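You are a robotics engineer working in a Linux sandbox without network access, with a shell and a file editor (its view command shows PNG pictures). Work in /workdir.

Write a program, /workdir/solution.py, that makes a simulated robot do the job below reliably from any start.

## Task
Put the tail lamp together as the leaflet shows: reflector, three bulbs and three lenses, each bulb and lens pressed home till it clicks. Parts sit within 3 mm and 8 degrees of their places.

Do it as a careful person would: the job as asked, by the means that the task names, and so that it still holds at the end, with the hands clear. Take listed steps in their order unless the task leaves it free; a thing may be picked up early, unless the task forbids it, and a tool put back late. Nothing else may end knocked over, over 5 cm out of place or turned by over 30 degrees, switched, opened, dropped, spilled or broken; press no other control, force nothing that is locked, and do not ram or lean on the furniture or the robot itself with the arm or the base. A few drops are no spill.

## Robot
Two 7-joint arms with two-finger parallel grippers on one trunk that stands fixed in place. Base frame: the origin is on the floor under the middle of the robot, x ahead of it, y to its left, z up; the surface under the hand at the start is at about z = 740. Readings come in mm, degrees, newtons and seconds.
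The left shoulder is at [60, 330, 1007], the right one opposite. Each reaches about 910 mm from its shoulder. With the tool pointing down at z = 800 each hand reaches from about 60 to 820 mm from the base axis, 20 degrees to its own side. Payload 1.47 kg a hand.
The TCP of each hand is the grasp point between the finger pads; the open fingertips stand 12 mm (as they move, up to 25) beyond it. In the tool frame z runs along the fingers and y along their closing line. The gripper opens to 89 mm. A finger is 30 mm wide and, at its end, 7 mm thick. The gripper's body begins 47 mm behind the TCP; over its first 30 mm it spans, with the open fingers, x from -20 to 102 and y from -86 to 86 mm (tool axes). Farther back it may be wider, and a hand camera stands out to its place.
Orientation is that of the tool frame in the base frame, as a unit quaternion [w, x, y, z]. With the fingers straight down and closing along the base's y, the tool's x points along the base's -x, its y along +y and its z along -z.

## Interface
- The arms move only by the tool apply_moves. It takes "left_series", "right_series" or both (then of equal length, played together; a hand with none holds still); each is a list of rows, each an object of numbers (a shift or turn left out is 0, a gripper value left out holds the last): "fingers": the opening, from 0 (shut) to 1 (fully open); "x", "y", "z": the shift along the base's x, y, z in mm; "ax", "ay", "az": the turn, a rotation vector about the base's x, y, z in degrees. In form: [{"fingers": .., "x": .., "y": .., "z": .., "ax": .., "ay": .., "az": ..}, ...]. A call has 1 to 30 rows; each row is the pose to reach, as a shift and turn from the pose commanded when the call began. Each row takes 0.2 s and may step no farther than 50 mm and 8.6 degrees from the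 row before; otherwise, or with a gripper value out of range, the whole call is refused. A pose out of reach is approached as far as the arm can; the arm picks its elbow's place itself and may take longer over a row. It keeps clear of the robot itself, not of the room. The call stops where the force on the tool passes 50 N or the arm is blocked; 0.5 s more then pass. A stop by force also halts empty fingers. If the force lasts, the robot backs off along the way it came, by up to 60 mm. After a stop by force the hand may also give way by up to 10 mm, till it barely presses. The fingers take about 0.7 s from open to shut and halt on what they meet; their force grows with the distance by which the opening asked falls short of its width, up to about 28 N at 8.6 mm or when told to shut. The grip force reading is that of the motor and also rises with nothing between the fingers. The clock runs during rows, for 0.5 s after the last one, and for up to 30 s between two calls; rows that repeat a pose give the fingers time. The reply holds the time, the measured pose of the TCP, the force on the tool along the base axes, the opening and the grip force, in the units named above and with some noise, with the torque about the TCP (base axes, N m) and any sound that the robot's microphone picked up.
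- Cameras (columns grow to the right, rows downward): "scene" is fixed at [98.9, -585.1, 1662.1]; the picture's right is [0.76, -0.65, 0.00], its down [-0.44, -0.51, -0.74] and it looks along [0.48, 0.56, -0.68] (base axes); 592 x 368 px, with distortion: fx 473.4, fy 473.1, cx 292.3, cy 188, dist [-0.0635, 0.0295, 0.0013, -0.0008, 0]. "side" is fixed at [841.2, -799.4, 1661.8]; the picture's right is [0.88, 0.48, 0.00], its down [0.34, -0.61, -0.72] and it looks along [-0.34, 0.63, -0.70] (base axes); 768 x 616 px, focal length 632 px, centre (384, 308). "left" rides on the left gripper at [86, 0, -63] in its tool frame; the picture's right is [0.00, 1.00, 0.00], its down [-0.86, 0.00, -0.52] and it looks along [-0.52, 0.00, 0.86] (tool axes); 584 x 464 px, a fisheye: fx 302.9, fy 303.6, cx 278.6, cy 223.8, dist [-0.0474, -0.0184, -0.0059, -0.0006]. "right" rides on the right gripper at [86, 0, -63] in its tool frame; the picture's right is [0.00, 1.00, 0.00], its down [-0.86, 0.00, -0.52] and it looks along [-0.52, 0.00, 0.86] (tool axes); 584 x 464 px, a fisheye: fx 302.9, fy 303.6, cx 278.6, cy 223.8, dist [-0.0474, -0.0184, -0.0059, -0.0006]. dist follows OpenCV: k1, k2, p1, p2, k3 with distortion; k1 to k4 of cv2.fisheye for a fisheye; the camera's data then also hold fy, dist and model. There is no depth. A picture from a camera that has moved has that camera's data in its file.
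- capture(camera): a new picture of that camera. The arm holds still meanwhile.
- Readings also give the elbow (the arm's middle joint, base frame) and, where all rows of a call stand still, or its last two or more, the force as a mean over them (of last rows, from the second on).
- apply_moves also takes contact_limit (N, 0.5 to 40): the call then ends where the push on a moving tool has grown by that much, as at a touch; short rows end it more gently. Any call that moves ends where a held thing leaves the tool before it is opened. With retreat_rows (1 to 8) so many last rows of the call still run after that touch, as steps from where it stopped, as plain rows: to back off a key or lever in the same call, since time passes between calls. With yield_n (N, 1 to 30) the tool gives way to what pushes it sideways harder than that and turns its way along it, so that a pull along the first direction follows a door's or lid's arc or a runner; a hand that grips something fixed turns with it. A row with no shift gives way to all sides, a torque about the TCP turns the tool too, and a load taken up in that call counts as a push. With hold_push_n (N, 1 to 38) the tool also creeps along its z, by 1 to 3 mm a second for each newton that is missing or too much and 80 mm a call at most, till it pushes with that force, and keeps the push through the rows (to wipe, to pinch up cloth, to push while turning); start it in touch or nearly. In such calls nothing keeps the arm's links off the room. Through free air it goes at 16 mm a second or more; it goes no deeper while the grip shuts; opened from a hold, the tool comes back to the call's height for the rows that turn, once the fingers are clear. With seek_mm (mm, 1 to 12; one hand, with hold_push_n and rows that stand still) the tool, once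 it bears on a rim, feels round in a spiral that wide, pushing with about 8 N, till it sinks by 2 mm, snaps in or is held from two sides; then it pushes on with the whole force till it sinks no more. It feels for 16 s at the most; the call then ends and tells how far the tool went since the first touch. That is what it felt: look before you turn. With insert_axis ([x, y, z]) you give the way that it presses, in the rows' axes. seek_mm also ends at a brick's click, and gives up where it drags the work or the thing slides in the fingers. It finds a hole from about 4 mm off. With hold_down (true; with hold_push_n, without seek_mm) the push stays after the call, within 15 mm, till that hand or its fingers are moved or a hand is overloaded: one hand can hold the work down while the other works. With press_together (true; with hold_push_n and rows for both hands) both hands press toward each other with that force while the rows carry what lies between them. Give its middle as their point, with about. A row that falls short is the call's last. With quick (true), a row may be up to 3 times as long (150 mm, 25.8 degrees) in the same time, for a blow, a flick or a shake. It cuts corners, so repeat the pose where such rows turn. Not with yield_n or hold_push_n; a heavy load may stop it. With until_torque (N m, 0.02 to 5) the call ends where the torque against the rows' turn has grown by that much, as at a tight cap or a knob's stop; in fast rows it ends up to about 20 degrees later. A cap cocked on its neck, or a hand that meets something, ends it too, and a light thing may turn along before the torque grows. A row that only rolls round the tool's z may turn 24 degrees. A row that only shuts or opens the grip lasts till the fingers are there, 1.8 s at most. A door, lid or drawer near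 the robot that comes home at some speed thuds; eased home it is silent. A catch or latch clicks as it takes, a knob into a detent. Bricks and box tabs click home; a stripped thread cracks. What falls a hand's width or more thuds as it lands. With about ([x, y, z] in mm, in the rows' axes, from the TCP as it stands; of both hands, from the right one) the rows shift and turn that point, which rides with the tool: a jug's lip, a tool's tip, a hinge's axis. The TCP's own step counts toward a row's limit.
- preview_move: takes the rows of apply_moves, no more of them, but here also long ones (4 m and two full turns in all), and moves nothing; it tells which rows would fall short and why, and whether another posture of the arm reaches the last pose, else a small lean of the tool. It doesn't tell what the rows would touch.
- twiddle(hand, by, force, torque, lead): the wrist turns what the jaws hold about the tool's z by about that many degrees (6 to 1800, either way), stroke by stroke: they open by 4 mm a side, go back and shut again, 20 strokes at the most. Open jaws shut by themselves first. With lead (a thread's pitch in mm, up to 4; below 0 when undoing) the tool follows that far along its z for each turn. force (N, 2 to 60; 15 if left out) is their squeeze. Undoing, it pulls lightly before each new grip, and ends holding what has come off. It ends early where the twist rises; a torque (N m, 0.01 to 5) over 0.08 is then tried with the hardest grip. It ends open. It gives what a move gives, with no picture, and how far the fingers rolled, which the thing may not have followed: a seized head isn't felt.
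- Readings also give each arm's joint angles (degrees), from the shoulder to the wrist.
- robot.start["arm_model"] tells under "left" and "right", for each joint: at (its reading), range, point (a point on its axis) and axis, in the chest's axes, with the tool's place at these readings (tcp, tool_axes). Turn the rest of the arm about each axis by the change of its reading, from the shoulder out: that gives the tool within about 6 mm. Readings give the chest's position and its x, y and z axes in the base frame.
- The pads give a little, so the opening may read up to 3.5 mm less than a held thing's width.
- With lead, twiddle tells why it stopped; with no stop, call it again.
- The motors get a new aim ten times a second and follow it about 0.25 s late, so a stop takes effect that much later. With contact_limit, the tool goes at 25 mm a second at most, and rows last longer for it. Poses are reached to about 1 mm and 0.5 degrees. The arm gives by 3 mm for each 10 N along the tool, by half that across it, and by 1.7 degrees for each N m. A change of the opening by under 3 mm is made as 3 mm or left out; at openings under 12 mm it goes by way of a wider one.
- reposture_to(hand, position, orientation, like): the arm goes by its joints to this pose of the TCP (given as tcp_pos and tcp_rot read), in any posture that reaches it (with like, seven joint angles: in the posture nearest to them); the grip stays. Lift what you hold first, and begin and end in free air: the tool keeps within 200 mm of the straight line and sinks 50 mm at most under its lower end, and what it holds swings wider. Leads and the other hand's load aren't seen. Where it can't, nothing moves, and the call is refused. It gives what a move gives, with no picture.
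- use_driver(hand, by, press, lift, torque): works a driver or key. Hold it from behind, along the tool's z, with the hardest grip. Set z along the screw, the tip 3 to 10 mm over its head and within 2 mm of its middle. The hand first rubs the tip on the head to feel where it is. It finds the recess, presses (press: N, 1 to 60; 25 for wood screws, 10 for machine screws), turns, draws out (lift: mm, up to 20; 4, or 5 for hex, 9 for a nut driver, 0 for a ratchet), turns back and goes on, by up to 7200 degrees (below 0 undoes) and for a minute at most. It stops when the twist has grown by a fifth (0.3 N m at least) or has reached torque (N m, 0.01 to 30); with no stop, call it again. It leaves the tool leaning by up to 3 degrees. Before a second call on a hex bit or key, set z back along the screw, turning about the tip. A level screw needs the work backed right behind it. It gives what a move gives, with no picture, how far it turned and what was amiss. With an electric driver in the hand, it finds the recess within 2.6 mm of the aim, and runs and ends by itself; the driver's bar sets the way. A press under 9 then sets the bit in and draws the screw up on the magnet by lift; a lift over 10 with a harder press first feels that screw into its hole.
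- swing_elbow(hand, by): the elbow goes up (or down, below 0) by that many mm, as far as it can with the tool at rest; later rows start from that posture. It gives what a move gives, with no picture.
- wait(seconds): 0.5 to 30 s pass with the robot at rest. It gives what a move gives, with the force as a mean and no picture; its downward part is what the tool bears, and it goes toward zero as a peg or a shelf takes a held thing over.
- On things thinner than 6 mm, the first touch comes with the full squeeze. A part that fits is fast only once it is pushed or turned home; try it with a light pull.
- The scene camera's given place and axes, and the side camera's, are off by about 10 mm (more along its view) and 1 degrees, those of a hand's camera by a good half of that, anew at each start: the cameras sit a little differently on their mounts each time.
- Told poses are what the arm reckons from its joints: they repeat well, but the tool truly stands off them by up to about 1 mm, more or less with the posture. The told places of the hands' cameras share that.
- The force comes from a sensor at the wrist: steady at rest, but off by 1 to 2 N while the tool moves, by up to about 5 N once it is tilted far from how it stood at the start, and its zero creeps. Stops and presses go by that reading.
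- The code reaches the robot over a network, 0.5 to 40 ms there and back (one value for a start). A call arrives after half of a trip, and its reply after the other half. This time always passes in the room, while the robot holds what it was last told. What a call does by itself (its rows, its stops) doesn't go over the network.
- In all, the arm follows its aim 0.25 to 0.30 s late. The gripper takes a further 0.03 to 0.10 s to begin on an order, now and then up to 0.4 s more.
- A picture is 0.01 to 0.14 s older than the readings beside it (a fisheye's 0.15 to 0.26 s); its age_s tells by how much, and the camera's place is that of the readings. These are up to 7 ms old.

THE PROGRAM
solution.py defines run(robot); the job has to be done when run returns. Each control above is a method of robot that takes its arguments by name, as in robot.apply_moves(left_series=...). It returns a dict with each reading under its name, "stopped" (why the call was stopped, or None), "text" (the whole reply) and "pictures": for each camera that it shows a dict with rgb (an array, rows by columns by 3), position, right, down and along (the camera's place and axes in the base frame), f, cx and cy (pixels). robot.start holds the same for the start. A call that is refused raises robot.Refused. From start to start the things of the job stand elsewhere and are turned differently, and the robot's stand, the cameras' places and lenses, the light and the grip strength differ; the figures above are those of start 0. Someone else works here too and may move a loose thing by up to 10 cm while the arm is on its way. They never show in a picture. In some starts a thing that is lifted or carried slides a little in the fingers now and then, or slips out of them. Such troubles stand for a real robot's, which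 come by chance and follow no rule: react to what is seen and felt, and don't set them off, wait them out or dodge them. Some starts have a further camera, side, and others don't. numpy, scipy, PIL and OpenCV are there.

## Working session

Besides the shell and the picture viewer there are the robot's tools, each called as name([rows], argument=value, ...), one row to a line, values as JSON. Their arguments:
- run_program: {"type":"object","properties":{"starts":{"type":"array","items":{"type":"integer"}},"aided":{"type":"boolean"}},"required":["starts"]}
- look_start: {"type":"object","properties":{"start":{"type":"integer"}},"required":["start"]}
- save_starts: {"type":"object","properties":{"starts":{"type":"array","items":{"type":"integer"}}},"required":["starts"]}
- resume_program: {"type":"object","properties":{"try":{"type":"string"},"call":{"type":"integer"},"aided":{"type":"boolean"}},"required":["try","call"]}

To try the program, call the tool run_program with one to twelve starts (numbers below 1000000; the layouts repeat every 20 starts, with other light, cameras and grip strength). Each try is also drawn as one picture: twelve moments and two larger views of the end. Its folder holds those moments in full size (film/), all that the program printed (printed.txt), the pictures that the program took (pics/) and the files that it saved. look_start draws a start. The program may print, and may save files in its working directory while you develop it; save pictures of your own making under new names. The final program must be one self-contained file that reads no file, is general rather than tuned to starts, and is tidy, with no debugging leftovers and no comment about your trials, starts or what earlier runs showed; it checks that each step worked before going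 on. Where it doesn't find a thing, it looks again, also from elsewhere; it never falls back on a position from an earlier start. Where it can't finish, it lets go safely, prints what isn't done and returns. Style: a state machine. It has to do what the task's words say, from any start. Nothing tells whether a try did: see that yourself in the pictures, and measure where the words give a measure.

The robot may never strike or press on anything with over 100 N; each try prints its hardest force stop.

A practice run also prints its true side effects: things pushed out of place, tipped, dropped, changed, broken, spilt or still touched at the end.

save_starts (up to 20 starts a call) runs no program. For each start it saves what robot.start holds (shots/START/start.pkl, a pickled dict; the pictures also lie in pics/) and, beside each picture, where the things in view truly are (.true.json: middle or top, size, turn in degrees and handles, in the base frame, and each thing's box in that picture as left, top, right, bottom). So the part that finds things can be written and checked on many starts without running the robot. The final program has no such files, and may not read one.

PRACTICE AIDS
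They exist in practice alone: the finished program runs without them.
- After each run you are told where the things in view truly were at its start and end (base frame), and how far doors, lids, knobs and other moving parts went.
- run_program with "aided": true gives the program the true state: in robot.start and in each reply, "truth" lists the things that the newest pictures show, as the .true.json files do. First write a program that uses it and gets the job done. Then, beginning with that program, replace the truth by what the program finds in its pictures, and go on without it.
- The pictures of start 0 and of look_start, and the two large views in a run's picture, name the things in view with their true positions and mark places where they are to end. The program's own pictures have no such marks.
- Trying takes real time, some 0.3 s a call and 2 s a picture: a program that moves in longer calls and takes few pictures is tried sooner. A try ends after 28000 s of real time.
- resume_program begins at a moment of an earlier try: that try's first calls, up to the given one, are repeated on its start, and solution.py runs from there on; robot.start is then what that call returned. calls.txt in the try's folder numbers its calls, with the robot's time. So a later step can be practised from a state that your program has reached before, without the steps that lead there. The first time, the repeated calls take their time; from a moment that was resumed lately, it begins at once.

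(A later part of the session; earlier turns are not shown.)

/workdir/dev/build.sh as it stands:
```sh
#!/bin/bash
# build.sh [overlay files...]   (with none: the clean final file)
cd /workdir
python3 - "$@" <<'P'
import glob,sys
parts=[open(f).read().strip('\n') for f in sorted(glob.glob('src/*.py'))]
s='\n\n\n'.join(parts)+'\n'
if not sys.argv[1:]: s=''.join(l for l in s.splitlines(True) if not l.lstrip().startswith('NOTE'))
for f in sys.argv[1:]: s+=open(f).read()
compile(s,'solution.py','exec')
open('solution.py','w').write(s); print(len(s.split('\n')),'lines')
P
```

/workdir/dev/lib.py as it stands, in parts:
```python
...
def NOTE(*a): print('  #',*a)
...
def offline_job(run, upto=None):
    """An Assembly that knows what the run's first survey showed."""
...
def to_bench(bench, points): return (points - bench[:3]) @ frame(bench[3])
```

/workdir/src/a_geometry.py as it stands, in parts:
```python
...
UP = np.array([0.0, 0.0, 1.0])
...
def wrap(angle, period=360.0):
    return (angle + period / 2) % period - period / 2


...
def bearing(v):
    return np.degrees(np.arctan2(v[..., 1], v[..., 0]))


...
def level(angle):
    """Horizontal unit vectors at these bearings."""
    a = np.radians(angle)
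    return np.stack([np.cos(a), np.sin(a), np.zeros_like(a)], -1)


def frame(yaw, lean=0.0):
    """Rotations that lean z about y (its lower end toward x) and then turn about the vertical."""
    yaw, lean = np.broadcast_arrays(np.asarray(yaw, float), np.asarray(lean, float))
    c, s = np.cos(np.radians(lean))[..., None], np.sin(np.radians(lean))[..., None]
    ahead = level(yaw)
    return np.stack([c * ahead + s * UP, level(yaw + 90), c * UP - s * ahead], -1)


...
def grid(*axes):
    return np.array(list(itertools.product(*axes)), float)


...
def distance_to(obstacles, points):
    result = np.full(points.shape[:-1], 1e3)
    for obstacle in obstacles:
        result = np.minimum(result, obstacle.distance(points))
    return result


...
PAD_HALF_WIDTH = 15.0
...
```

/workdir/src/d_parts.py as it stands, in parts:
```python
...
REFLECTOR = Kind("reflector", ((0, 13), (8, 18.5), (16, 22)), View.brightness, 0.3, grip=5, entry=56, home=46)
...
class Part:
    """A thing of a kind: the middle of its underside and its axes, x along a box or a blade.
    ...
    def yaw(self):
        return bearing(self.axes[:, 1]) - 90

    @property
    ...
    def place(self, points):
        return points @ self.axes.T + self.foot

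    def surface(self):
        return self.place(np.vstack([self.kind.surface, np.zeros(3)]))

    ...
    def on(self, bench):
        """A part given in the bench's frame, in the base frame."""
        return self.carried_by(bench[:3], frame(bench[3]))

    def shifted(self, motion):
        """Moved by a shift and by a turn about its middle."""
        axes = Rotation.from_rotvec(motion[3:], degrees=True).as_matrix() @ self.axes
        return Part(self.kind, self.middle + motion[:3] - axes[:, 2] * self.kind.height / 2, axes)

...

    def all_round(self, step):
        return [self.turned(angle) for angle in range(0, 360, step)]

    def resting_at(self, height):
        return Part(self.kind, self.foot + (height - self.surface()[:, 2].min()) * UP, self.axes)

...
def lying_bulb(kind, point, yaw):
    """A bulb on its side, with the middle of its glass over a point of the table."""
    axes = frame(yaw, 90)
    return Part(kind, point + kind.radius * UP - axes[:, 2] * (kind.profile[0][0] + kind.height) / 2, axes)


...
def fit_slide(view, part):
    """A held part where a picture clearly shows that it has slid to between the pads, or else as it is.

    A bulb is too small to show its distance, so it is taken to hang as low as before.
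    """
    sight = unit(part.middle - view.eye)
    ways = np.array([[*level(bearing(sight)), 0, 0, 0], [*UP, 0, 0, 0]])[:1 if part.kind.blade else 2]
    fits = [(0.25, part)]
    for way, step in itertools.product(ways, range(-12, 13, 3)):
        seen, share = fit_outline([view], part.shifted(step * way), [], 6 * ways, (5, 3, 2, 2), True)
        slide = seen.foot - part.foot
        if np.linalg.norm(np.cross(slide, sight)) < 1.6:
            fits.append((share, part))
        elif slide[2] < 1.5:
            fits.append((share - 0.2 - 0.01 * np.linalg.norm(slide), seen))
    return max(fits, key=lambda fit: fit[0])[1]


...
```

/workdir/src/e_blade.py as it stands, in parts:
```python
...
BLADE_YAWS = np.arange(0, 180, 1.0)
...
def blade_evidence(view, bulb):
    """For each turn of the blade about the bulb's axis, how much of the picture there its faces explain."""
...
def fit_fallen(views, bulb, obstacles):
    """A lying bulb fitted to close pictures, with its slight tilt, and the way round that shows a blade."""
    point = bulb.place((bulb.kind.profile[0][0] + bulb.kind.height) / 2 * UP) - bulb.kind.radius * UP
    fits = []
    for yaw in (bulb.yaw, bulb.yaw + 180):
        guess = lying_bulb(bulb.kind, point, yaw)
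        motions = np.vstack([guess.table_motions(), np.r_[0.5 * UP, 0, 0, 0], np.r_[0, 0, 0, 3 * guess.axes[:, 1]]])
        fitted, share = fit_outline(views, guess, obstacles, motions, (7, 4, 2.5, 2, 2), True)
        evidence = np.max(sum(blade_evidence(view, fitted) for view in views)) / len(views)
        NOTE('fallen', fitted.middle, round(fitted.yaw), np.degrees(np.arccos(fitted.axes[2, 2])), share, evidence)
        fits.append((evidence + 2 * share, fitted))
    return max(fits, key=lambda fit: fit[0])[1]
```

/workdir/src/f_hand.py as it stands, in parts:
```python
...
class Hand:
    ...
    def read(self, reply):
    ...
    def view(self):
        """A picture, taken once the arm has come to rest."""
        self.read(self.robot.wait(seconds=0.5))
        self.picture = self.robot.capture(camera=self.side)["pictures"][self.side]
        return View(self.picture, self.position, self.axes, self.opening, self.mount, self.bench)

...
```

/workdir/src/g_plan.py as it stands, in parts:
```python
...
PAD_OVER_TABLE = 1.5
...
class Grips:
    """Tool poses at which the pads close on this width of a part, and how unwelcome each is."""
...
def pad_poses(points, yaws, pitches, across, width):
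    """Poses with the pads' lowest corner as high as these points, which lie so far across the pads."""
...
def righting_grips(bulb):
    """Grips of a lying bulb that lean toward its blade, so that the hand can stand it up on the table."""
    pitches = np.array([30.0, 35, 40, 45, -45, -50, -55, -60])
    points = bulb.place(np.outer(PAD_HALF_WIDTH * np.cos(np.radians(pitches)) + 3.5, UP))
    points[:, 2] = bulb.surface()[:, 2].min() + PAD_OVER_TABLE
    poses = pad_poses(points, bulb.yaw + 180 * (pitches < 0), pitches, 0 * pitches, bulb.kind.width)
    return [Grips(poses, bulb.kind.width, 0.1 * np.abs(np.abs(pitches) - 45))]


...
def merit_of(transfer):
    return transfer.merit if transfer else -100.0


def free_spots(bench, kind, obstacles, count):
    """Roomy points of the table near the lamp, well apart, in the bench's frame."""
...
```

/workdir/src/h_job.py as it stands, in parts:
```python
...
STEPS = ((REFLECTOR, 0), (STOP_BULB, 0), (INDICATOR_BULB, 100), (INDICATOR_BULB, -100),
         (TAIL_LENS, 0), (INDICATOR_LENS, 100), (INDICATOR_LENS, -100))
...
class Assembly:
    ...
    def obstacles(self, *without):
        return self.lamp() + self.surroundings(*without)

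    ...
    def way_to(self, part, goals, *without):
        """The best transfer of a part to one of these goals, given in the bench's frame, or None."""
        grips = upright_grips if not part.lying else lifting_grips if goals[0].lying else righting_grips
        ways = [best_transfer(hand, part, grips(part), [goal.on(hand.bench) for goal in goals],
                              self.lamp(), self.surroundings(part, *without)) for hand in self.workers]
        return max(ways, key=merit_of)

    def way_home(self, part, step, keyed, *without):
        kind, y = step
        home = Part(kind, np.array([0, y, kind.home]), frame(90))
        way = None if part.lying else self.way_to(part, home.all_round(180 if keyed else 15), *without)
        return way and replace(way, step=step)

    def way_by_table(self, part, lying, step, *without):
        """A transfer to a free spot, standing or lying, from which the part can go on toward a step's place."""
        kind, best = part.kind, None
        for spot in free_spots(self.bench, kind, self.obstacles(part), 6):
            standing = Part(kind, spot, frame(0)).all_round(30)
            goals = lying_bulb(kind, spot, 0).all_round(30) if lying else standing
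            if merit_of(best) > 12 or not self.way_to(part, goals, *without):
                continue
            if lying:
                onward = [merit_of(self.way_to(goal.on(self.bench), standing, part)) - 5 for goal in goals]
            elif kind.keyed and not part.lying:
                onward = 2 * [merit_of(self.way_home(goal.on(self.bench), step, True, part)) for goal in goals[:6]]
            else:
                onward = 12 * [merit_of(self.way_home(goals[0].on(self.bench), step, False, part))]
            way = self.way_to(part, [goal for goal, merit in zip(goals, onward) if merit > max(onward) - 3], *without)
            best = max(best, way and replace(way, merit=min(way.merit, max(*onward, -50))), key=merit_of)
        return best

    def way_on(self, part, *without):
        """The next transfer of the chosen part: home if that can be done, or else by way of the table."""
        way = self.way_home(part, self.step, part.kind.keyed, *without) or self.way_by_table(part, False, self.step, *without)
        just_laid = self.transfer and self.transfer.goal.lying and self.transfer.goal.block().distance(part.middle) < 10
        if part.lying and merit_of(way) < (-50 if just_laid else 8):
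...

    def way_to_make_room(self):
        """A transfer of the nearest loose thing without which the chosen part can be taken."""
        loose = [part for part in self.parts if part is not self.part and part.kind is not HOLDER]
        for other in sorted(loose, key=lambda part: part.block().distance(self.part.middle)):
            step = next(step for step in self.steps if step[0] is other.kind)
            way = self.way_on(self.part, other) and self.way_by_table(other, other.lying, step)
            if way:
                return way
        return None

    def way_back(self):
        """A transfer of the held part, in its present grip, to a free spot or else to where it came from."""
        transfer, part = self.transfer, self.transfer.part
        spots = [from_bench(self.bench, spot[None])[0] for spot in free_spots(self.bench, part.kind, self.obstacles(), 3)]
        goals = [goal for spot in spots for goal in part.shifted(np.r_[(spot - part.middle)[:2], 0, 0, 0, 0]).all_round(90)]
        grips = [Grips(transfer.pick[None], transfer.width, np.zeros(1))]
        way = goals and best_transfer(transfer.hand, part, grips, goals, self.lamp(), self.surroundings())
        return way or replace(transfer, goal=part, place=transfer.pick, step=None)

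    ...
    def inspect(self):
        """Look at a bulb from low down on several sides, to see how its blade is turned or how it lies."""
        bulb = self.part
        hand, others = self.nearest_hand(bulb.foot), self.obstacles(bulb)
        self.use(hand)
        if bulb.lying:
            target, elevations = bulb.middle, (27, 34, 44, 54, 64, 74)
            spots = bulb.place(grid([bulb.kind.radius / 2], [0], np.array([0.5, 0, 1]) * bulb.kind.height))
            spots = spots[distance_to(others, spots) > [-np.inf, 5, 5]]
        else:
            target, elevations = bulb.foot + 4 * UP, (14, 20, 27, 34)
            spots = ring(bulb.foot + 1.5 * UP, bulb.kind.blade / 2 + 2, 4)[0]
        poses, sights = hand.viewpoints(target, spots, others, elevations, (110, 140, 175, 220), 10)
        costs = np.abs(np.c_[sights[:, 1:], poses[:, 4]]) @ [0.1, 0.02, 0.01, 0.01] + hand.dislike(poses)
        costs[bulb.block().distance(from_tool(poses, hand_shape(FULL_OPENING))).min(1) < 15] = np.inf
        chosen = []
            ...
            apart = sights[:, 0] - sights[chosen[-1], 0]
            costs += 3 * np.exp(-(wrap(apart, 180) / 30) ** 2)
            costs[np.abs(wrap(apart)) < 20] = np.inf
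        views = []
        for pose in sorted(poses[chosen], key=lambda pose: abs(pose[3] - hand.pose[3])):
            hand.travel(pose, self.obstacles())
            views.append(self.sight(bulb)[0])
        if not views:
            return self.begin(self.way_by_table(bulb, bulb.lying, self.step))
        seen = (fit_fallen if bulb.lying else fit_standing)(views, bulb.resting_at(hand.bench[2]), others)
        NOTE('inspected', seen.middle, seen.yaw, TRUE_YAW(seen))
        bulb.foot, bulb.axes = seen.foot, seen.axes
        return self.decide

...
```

```bash
cd /workdir && python3 - <<'P'
import re
def sub(f,a,b):
    s=open(f).read(); assert s.count(a)==1,(f,a,s.count(a)); open(f,'w').write(s.replace(a,b))
sub('src/d_parts.py',"        return bearing(self.axes[:, 1]) - 90\n","        return bearing(-self.axes[:, 2]) if self.lying else bearing(self.axes[:, 1]) - 90\n")
sub('src/d_parts.py','''    def all_round(self, step):''','''    def moved_to(self, spot):
        """As it stands or lies, on another spot of the table."""
        return self.shifted(np.r_[spot - self.middle, 0, 0, 0]).resting_at(spot[2])

    def all_round(self, step):''')
sub('src/d_parts.py',"    ways = np.array([[*level(bearing(sight)), 0, 0, 0], [*UP, 0, 0, 0]])","    ways = np.array([[*level(bearing(view.axes[:, 1]) - 90), 0, 0, 0], [*UP, 0, 0, 0]])")
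sub('src/e_blade.py','''    """A lying bulb fitted to close pictures, with its slight tilt, and the way round that shows a blade."""''',
 '''    """A lying bulb fitted to close pictures: the way round that shows a blade, its slight tilt and the blade's roll."""''')
sub('src/e_blade.py','''        evidence = np.max(sum(blade_evidence(view, fitted) for view in views)) / len(views)
        NOTE('fallen', fitted.middle, round(fitted.yaw), np.degrees(np.arccos(fitted.axes[2, 2])), share, evidence)
        fits.append((evidence + 2 * share, fitted))
''','''        evidence = np.mean([blade_evidence(view, fitted) for view in views], 0)
        NOTE('fallen', fitted.middle, round(fitted.yaw), np.degrees(np.arccos(fitted.axes[2, 2])), 'roll', evidence.argmax(), share, evidence.max())
        fits.append((evidence.max() + 2 * share, replace(fitted, axes=fitted.axes @ frame(BLADE_YAWS[evidence.argmax()]))))
''')
sub('src/g_plan.py','''    """Grips of a lying bulb that lean toward its blade, so that the hand can stand it up on the table."""
    pitches = np.array([30.0, 35, 40, 45, -45, -50, -55, -60])
    points = bulb.place(np.outer(PAD_HALF_WIDTH * np.cos(np.radians(pitches)) + 3.5, UP))
    points[:, 2] = bulb.surface()[:, 2].min() + PAD_OVER_TABLE
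    poses = pad_poses(points, bulb.yaw + 180 * (pitches < 0), pitches, 0 * pitches, bulb.kind.width)
    return [Grips(poses, bulb.kind.width, 0.1 * np.abs(np.abs(pitches) - 45))]
''','''    """Grips of a lying bulb that lean toward its blade, so that the hand can turn it upright and put it in its socket."""
    pitches, bare = grid([30, 35, 40, 45, -45, -50, -55, -60, -65], [3.5, bulb.kind.grip - 0.5]).T
    points = bulb.place(np.outer(PAD_HALF_WIDTH * np.cos(np.radians(pitches)) + bare, UP))
    points[:, 2] = bulb.surface()[:, 2].min() + PAD_OVER_TABLE
    poses = pad_poses(points, bulb.yaw + 180 * (pitches < 0), pitches, 0 * pitches, bulb.kind.width)
    return [Grips(poses, bulb.kind.width, 0.1 * np.abs(np.abs(pitches) - 60) + 0.3 * bare)]
''')
s=open('src/h_job.py').read()
a=s.index("    def way_home(self"); b=s.index("    def way_to_make_room(self")
s=s[:a]+'''    def way_home(self, part, step, keyed, *without):
        kind, y = step
        home = Part(kind, np.array([0, y, kind.home]), frame(90))
        way = self.way_to(part, home.all_round(180 if keyed else 15), *without)
        return way and replace(way, step=step)

    def way_by_table(self, part, step, *without):
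        """A transfer to a free spot, turned so that the part can go on from there to a step's place."""
        kind, best = part.kind, None
        period = 24 if part.lying else 6 if kind.keyed else 1
        for spot in free_spots(self.bench, kind, self.obstacles(part), 6):
            goals = part.moved_to(spot).all_round(15 if part.lying else 30)
            if merit_of(best) > 12 or not self.way_to(part, goals, *without):
                continue
            onward = [merit_of(self.way_home(goal.on(self.bench), step, kind.keyed, part)) for goal in goals[:period]]
            way = self.way_to(part, [goal for k, goal in enumerate(goals) if onward[k % period] > max(onward) - 3], *without)
            best = max(best, way and replace(way, merit=min(way.merit, max(*onward, -50))), key=merit_of)
        return best

    def way_on(self, part, *without):
        """The next transfer of the chosen part: home if that can be done well enough, or else by way of the table."""
        way = self.way_home(part, self.step, part.kind.keyed, *without)
        if not way or part.lying and way.merit < 0:
            detour = self.way_by_table(part, self.step, *without)
            return detour if merit_of(detour) > merit_of(way) + 5 else way
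        return way

'''+s[b:]
open('src/h_job.py','w').write(s)
sub('src/h_job.py',"self.way_by_table(other, other.lying, step)","self.way_by_table(other, step)")
sub('src/h_job.py',"self.way_by_table(bulb, bulb.lying, self.step)","self.way_by_table(bulb, self.step)")
sub('src/h_job.py',"goals = [goal for spot in spots for goal in part.shifted(np.r_[(spot - part.middle)[:2], 0, 0, 0, 0]).all_round(90)]",
 "goals = [goal for spot in spots for goal in part.moved_to(spot).all_round(90)]")
sub('src/h_job.py',"spots = bulb.place(grid([bulb.kind.radius / 2], [0], np.array([0.5, 0, 1]) * bulb.kind.height))",
 "spots = bulb.place(np.outer([0.5, 0, 1], bulb.kind.height * UP)) + bulb.kind.radius / 2 * UP")
P
cat > dev/t44.py <<'P'
from lib import *
import lib
lib.NOTE=lambda *a:None
# plans for bulbs that lie about, with any roll
def show(t): return 'NONE' if not t else '%s %s>%s %s m%.0f%s'%(t.hand.side[0]+('' if t.part is j.part else '('+t.part.kind.name+')'),t.pick[3:].round(),t.place[3:].round(),to_bench(j.bench,t.goal.middle)[:2].round(),t.merit,' HOME' if t.step else '')
rng=np.random.default_rng(int(sys.argv[1]))
for run in sys.argv[2:]:
    j,V=offline_job(run); base=[p for p in j.parts if p.kind is not REFLECTOR]
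    j.fitted=[Part(REFLECTOR,np.array([0,0,46.]),frame(0)).on(j.bench)]
    for trial in range(6):
        j.parts=list(base); old=[p for p in j.parts if p.kind.blade][rng.integers(3)]; j.parts.remove(old)
        a=rng.uniform(0,360); yaw=a+rng.choice([90,-90])+rng.normal()*25; f=old.foot.copy()
        for d in np.arange(0,rng.uniform(40,130),1):
            b=lying_bulb(old.kind,old.foot+d*level(a),yaw)
            if d>25 and (distance_to(j.obstacles()[1:],b.surface()).min()<1 or to_bench(j.bench,b.middle)[0]<-170): break
        gapd=distance_to(j.obstacles()[1:],b.surface()).min()
        if gapd<-1: continue
        roll=rng.choice([rng.uniform(0,180),101,79]); b.axes=b.axes@frame(roll)
        steps=[s for s in STEPS if s[0] is b.kind]
        j.parts.append(b); j.step=steps[rng.integers(len(steps))]; j.part=b
        o='%s %s%d %s yaw %.0f roll %.0f gap %.0f: '%(run[9:],b.kind.name[0],j.step[1],to_bench(j.bench,b.middle)[:2].round(),wrap(b.yaw-j.bench[3]),roll,gapd); t0=time.time()
        for leg in range(5):
            t=j.way_on(j.part) or j.way_to_make_room(); o+=' | '+show(t)+' %.0fs'%(time.time()-t0); t0=time.time()
            if not t or t.step: break
            j.parts.remove(t.part); j.parts.append(t.goal)
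            if t.part is j.part: j.part=t.goal
        print(o.replace('.','').replace('  ',' ').replace('[ ','['),flush=True)
P
cd dev && (timeout 560 python3 t44.py 1 011_start1 011_start2 011_start3 011_start5 > /tmp/a.txt 2>&1 & timeout 560 python3 t44.py 2 011_start6 011_start7 011_start9 011_start10 > /tmp/b.txt 2>&1; wait); cat /tmp/a.txt /tmp/b.txt | cut -c1-260
```

```text
1 i100 [171 -42] yaw -100 roll 79 gap 1: | NONE 4s
1 s0 [-49 -178] yaw 66 roll 79 gap 18: | r [156  0]>[156 -0] [-109 -10] m12 12s | l [156  0]>[156 -0] [-110 -10] m17 12s | l [246 -60]>[11 30] [0 0] m19 HOME 0s
1 i100 [58 23] yaw -163 roll 79 gap 1: | l [182 -10]>[92 -10] [-110  -0] m16 3s | r [287 -55]>[371 35] [2 99] m16 HOME 0s
1 i100 [102 53] yaw -17 roll 87 gap 45: | l [163 -20]>[239 -20] [-110  -0] m19 3s | l [239 -65]>[3 25] [-0 100] m17 HOME 0s
1 i100 [117 -208] yaw 72 roll 79 gap 0: | NONE 5s
1 i-100 [ 2 -207] yaw -112 roll 110 gap 0: | r [218  0]>[368  0] [-109  -0] m0 15s | l [128  0]>[128 -0] [-110  -0] m17 11s | l [218 -60]>[-20 30] [ 0 -100] m16 HOME 0s
2 i-100 [-71 -206] yaw 124 roll 79 gap 1: | r [184  0]>[124 -0] [-110 -10] m-9 11s | l [244 -60]>[11 30] [ 0 -100] m25 HOME 0s
2 i100 [-170 -225] yaw 135 roll 79 gap 27: | r [316 -50]>[371 40] [0 100] m17 HOME 0s
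2 s0 [126 -172] yaw -143 roll 79 gap 0: | r [172 -20]>[247 -20] [-21 -280] m-18 8s | r [112 -55]>[371 35] [0 0] m12 HOME 0s
2 i100 [-170 -224] yaw -62 roll 101 gap 32: | r [118 -50]>[349 40] [0 100] m22 HOME 0s
3 i-100 [-149  -3] yaw 114 roll 101 gap 65: | l [159  0]>[263  0] [-30 210] m18 3s | l [83 -55]>[214 35] [-0 -100] m18 HOME 0s
3 i-100 [-170  46] yaw -96 roll 79 gap 72: | l [324 -10]>[308 -10] [-30 210] m21 3s | l [113 -45]>[236 45] [-0 -100] m21 HOME 0s
3 i-100 [50 -105] yaw 122 roll 79 gap 0: | l [227  0]>[227 -0] [20 260] m-9 13s | l [347 -60]>[236 30] [-0 -100] m25 HOME 0s
3 s0 [-99 -28] yaw -34 roll 57 gap 42: | l [191  0]>[101  0] [-30 210] m19 4s | l [281 40]>[78 -50] [0 0] m19 HOME 0s
3 i-100 [-99 45] yaw -73 roll 101 gap 0: | l [242  0]>[182  0] [-30 210] m13 2s | l [92 -55]>[214 35] [-0 -100] m15 HOME 0s
5 i-100 [54 -109] yaw 62 roll 79 gap 0: | r [182 -10]>[182 -10] [-110 110] m-50 8s | l [242  0]>[77 0] [10 210] m15 8s | l [77 -45]>[11 45] [ 0 -100] m15 HOME 0s
5 i-100 [132 -77] yaw 25 roll 79 gap 12: | l [175 -40]>[279 -40] [-0 310] m-50 22s | l [129  0]>[264 -0] [10 210] m19 3s | l [84 -50]>[11 40] [ 0 -100] m19 HOME 0s
5 s0 [-83 -73] yaw 6 roll 79 gap 1: | l [96 0]>[95 -0] [20 210] m-50 44s | l [185  0]>[185 -0] [20 210] m-50 31s | l [185  0]>[185  0] [20 210] m-50 27s | l [185  0]>[185  0] [20 210] m-50 18s | l [185  0]>[185  0] [20 210] m-50 26s
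5 i100 [50 -118] yaw 91 roll 101 gap 1: | r [181 -10]>[166 -10] [70 -190] m-1 23s | r [76 35]>[169 -55] [0 100] m10 HOME 0s
5 s0 [-133  -0] yaw -163 roll 51 gap 10: | l [197  0]>[257 -0] [20 210] m16 5s | l [257 35]>[219 -55] [0 0] m15 HOME 0s
6 i-100 [-51 -157] yaw -173 roll 79 gap 14: | l [187 -20]>[247 -20] [-110  10] m5 15s | l [67 -55]>[11 35] [-0 -100] m19 HOME 0s
6 i100 [59 -165] yaw 117 roll 101 gap 18: | r [267 -10]>[267 -10] [-111  81] m3 12s | l [207  0]>[177 -0] [-80 190] m17 7s | r [87 40]>[169 -50] [-1 100] m19 HOME 0s
6 i-100 [-43 -231] yaw -18 roll 79 gap 1: | r [132  0]>[207 -0] [-111  11] m9 17s | l [147  0]>[162 -0] [-80 190] m17 9s | l [252 -60]>[11 30] [-0 -100] m21 HOME 0s
6 i-100 [-114  13] yaw 178 roll 79 gap 56: | l [178  0]>[104  0] [-80 190] m19 16s | l [284 -55]>[11 35] [-0 -100] m19 HOME 0s
6 i100 [ 3 -218] yaw 114 roll 101 gap 1: | r [204  0]>[204 -0] [-111  81] m7 13s | l [204  0]>[174 -0] [-80 190] m17 10s | r [84 40]>[169 -50] [-1 100] m19 HOME 0s
6 i100 [ 9 -234] yaw 75 roll 101 gap 1: | r [210  0]>[255 -0] [-111  81] m-1 13s | l [210  0]>[181 -0] [-80 190] m17 15s | r [91 40]>[169 -50] [-1 100] m19 HOME 0s
7 i-100 [-135 -70] yaw 95 roll 101 gap 1: | r [290  0]>[200  0] [-11 -210] m15 5s | l [185 -55]>[-11 35] [ 0 -100] m16 HOME 0s
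7 s0 [-159 -280] yaw 75 roll 94 gap 25: | r [255  0]>[120 -0] [-11 -280] m15 17s | r [120 -55]>[356 35] [-0 0] m13 HOME 0s
7 s0 [-21 -239] yaw -28 roll 162 gap 42: | r [152  0]>[182 -0] [-11 -210] m14 5s | l [182 -50]>[288 40] [0 0] m14 HOME 0s
7 s0 [-109 -268] yaw 37 roll 79 gap 1: | r [247  0]>[217  0] [-11 -210] m-0 28s | l [187 -55]>[11 35] [0 0] m12 HOME 0s
7 i-100 [-72 -21] yaw 147 roll 81 gap 1: | r(indicator lens) [151 -5]>[151 -5] [ 9 -220] m23 16s | l [162  0]>[72 0] [-110  -0] m24 18s | l [237 -60]>[9 30] [ 0 -100] m25 HOME 0s
9 i-100 [-171 -48] yaw 171 roll 101 gap 40: | r [171  0]>[291 -0] [-1 -280] m16 16s | r [111 -50]>[349 40] [-1 -100] m16 HOME 0s
9 i100 [-171  -6] yaw 70 roll 79 gap 75: | l [250 -65]>[11 25] [-0 100] m18 HOME 0s
9 s0 [-124 262] yaw -141 roll 79 gap 8: | l [219 10]>[69 10] [70 310] m13 23s | l [249 -60]>[11 30] [0 0] m13 HOME 0s
9 i100 [-85 -72] yaw 32 roll 80 gap 1: | r [228  0]>[138  0] [-1 -280] m14 7s | r [123 -50]>[370 40] [-0 100] m22 HOME 0s
9 s0 [-170 271] yaw -151 roll 79 gap 42: | l [209 10]>[74 10] [70 310] m15 16s | l [254 -60]>[11 30] [0 0] m15 HOME 0s
9 s0 [-94 263] yaw -35 roll 101 gap 1: | l [310 -10]>[310 -10] [-30 210] m-50 34s | l [130 -30]>[115 -30] [10 -280] m9 25s | r [130 -45]>[349 45] [-0 -0] m15 HOME 0s
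10 i-100 [112 -257] yaw -88 roll 79 gap 80: | r [182 -20]>[318 -20] [-110 -22] m11 15s | l [228 -60]>[11 30] [-0 -100] m25 HOME 0s
10 i-100 [91 -147] yaw -179 roll 79 gap 30: | r [196 -20]>[76 -20] [-110 -22] m15 14s | l [241 -60]>[11 30] [-0 -100] m25 HOME 0s
10 s0 [-142 -265] yaw -95 roll 16 gap 1: | l [70 -20]>[70 -20] [-80 200] m11 29s | l [85 -45]>[254 45] [0 0] m18 HOME 0s
10 s0 [-183 -290] yaw -51 roll 101 gap 52: | l [129 -10]>[264 -10] [-70 310] m14 21s | l [264 -65]>[-11 25] [0 0] m14 HOME 0s
10 i-100 [84 -362] yaw -178 roll 109 gap 137: | r [152 -10]>[77 -10] [-110 -22] m3 13s | r [287 -55]>[341 35] [-0 -102] m21 HOME 0s
10 i-100 [134 -305] yaw 65 roll 101 gap 123: | r [230 -20]>[230 -20] [-110 -22] m12 16s | l [245 -60]>[-11 30] [-0 -100] m21 HOME 0s
```

```bash
cd /workdir && echo "dict(seed=2, kinds=['stop bulb','indicator bulb'], steps=['reflector','stop bulb','indicator bulb'], height=(8,20), tilt=12, room=10)" > dev/drop.txt && dev/build.sh dev/overlay.py dev/drop.py
```

```text
1823 lines
```

run_program(starts=[0,2,3,9], aided=true)

```text
start 0: the program ran to its end; ended at 1170 s after 691 calls; force stops 0; side effects: none; picture: runs/035_start0/film.png
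truly, at the start (base frame, mm): reflector bowl middle [594.0, 38.0, 748.0], turned -175.0 degrees; stop lamp bulb middle [656.0, -214.0, 758.0], turned 91.0 degrees; tail lamp lens middle [686.0, 278.0, 765.0], turned 72.0 degrees; indicator bulb middle [548.0, 71.0, 755.0], turned 94.0 degrees; indicator bulb middle [701.0, -158.0, 755.0], turned 4.0 degrees; indicator lens middle [771.0, -104.0, 765.0], turned 17.0 degrees; indicator lens middle [780.0, -236.0, 765.0], turned 130.0 degrees; bulb holder middle [585.0, -120.0, 748.0], turned -90.0 degrees
truly, at the end (base frame, mm): reflector bowl middle [690.0, 50.0, 794.0], turned 157.0 degrees; stop lamp bulb middle [690.0, 50.0, 806.0], turned -90.0 degrees; tail lamp lens middle [686.0, 278.0, 765.0], turned 72.0 degrees; indicator bulb middle [690.0, 150.0, 803.0], turned 92.0 degrees; indicator bulb middle [690.0, -50.0, 803.0], turned 90.0 degrees; indicator lens middle [771.0, -104.0, 765.0], turned 17.0 degrees; indicator lens middle [780.0, -236.0, 765.0], turned 130.0 degrees; bright drive sprocket middle [720.0, -515.0, 757.0], turned -90.0 degrees; sprocket board middle [720.0, -515.0, 747.0], turned -90.0 degrees; bulb holder middle [585.0, -120.0, 748.0], turned -90.0 degrees; door middle [51.0, 572.0, 999.0], turned to 0.0 degrees (shut 0.0, open 100.0)
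truly, parts that move: door turns from 0 (shut) to 100 (open) degrees: 0 at the start, 0 to 0 on the way, 0 at the end
reach: the reflector is no longer where it was
The reflector lies on its seat.
carry: the stop bulb slipped out of the fingers
The stop bulb has clicked home.
carry: the indicator bulb slipped out of the fingers
The indicator bulb has clicked home.
carry: the indicator bulb slipped out of the fingers
The indicator bulb has clicked home.
Not done: the tail lens isn't fitted.
Not done: the indicator lens isn't fitted.
Not done: the indicator lens isn't fitted.
calls 690 views 141 real 1465

start 2: the program ran to its end; ended at 917 s after 568 calls; force stops 0; side effects: none; picture: runs/035_start2/film.png
truly, at the start (base frame, mm): reflector bowl middle [711.0, 257.0, 748.0], turned 87.0 degrees; stop lamp bulb middle [773.0, -60.0, 758.0], turned 178.0 degrees; tail lamp lens middle [636.0, 359.0, 765.0], turned -69.0 degrees; indicator bulb middle [640.0, -138.0, 755.0], turned -159.0 degrees; indicator bulb middle [538.0, -145.0, 755.0], turned -156.0 degrees; indicator lens middle [752.0, -177.0, 765.0], turned -48.0 degrees; indicator lens middle [568.0, 133.0, 765.0], turned -126.0 degrees; bright drive sprocket middle [720.0, -515.0, 757.0], turned -90.0 degrees; sprocket board middle [720.0, -515.0, 747.0], turned -90.0 degrees
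truly, at the end (base frame, mm): reflector bowl middle [691.0, 50.0, 794.0], turned 87.0 degrees; stop lamp bulb middle [690.0, 50.0, 806.0], turned -91.0 degrees; tail lamp lens middle [636.0, 359.0, 765.0], turned -69.0 degrees; indicator bulb middle [690.0, 150.0, 803.0], turned -87.0 degrees; indicator bulb middle [690.0, -50.0, 803.0], turned 90.0 degrees; indicator lens middle [752.0, -177.0, 765.0], turned -48.0 degrees; indicator lens middle [568.0, 133.0, 765.0], turned -126.0 degrees; bright drive sprocket middle [720.0, -515.0, 757.0], turned -90.0 degrees; sprocket board middle [720.0, -515.0, 747.0], turned -90.0 degrees; bulb holder middle [585.0, -120.0, 748.0], turned -90.0 degrees; door middle [51.0, 572.0, 999.0], turned to 0.0 degrees (shut 0.0, open 100.0)
truly, parts that move: door turns from 0 (shut) to 100 (open) degrees: 0 at the start, 0 to 0 on the way, 0 at the end
The reflector lies on its seat.
carry: the stop bulb slipped out of the fingers
The stop bulb has clicked home.
carry: the indicator bulb slipped out of the fingers
The indicator bulb has clicked home.
carry: the indicator bulb slipped out of the fingers
The indicator bulb has clicked home.
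Not done: the tail lens isn't fitted.
Not done: the indicator lens isn't fitted.
Not done: the indicator lens isn't fitted.
calls 567 views 114 real 1215

start 3: the program ran to its end; ended at 893 s after 569 calls; force stops 0; side effects: none; picture: runs/035_start3/film.png
truly, at the start (base frame, mm): reflector bowl middle [339.0, 554.0, 748.0], turned -17.0 degrees; stop lamp bulb middle [435.0, 427.0, 758.0], turned 50.0 degrees; tail lamp lens middle [248.0, 710.0, 765.0], turned -28.0 degrees; indicator bulb middle [662.0, 453.0, 755.0], turned 82.0 degrees; indicator bulb middle [406.0, 394.0, 755.0], turned 152.0 degrees; indicator lens middle [815.0, 434.0, 765.0], turned 133.0 degrees; indicator lens middle [671.0, 305.0, 765.0], turned -84.0 degrees; lamp leaflet middle [654.0, 707.0, 873.0], turned -37.0 degrees; bulb holder middle [569.0, 258.0, 748.0], turned -45.0 degrees
truly, at the end (base frame, mm): reflector bowl middle [524.0, 453.0, 794.0], turned -17.0 degrees; stop lamp bulb middle [523.0, 453.0, 806.0], turned 134.0 degrees; tail lamp lens middle [248.0, 710.0, 765.0], turned -28.0 degrees; indicator bulb middle [594.0, 382.0, 803.0], turned 132.0 degrees; indicator bulb middle [452.0, 523.0, 803.0], turned 133.0 degrees; indicator lens middle [815.0, 434.0, 765.0], turned 133.0 degrees; indicator lens middle [671.0, 305.0, 765.0], turned -84.0 degrees; lamp leaflet middle [654.0, 707.0, 873.0], turned -37.0 degrees; bulb holder middle [569.0, 258.0, 748.0], turned -45.0 degrees
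The reflector lies on its seat.
carry: the stop bulb slipped out of the fingers
The stop bulb has clicked home.
carry: the indicator bulb slipped out of the fingers
The indicator bulb has clicked home.
carry: the indicator bulb slipped out of the fingers
The indicator bulb has clicked home.
Not done: the tail lens isn't fitted.
Not done: the indicator lens isn't fitted.
Not done: the indicator lens isn't fitted.
calls 569 views 116 real 1148

start 9: the program ran to its end; ended at 1141 s after 683 calls; force stops 0; side effects: none; picture: runs/035_start9/film.png
truly, at the start (base frame, mm): reflector bowl middle [752.0, 344.0, 748.0], turned 158.0 degrees; stop lamp bulb middle [581.0, 325.0, 758.0], turned 171.0 degrees; tail lamp lens middle [609.0, 423.0, 765.0], turned 31.0 degrees; indicator bulb middle [567.0, 91.0, 755.0], turned 33.0 degrees; indicator bulb middle [653.0, -117.0, 755.0], turned -144.0 degrees; indicator lens middle [774.0, 226.0, 765.0], turned 149.0 degrees; indicator lens middle [584.0, 195.0, 765.0], turned -84.0 degrees; bulb holder middle [585.0, -70.0, 748.0], turned -90.0 degrees
truly, at the end (base frame, mm): reflector bowl middle [691.0, 100.0, 794.0], turned 157.0 degrees; stop lamp bulb middle [690.0, 100.0, 806.0], turned 91.0 degrees; tail lamp lens middle [609.0, 423.0, 765.0], turned 31.0 degrees; indicator bulb middle [690.0, 200.0, 803.0], turned 87.0 degrees; indicator bulb middle [690.0, 0.0, 803.0], turned -91.0 degrees; indicator lens middle [774.0, 226.0, 765.0], turned 149.0 degrees; indicator lens middle [584.0, 195.0, 765.0], turned -84.0 degrees; bright drive sprocket middle [720.0, -465.0, 757.0], turned -90.0 degrees; sprocket board middle [720.0, -465.0, 747.0], turned -90.0 degrees; bulb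 holder middle [585.0, -70.0, 748.0], turned -90.0 degrees
The reflector lies on its seat.
carry: the stop bulb slipped out of the fingers
grip: the fingers didn't close on the stop bulb
The stop bulb has clicked home.
carry: the indicator bulb slipped out of the fingers
The indicator bulb has clicked home.
carry: the indicator bulb slipped out of the fingers
The indicator bulb has clicked home.
Not done: the tail lens isn't fitted.
Not done: the indicator lens isn't fitted.
Not done: the indicator lens isn't fitted.
calls 681 views 138 real 1403
```

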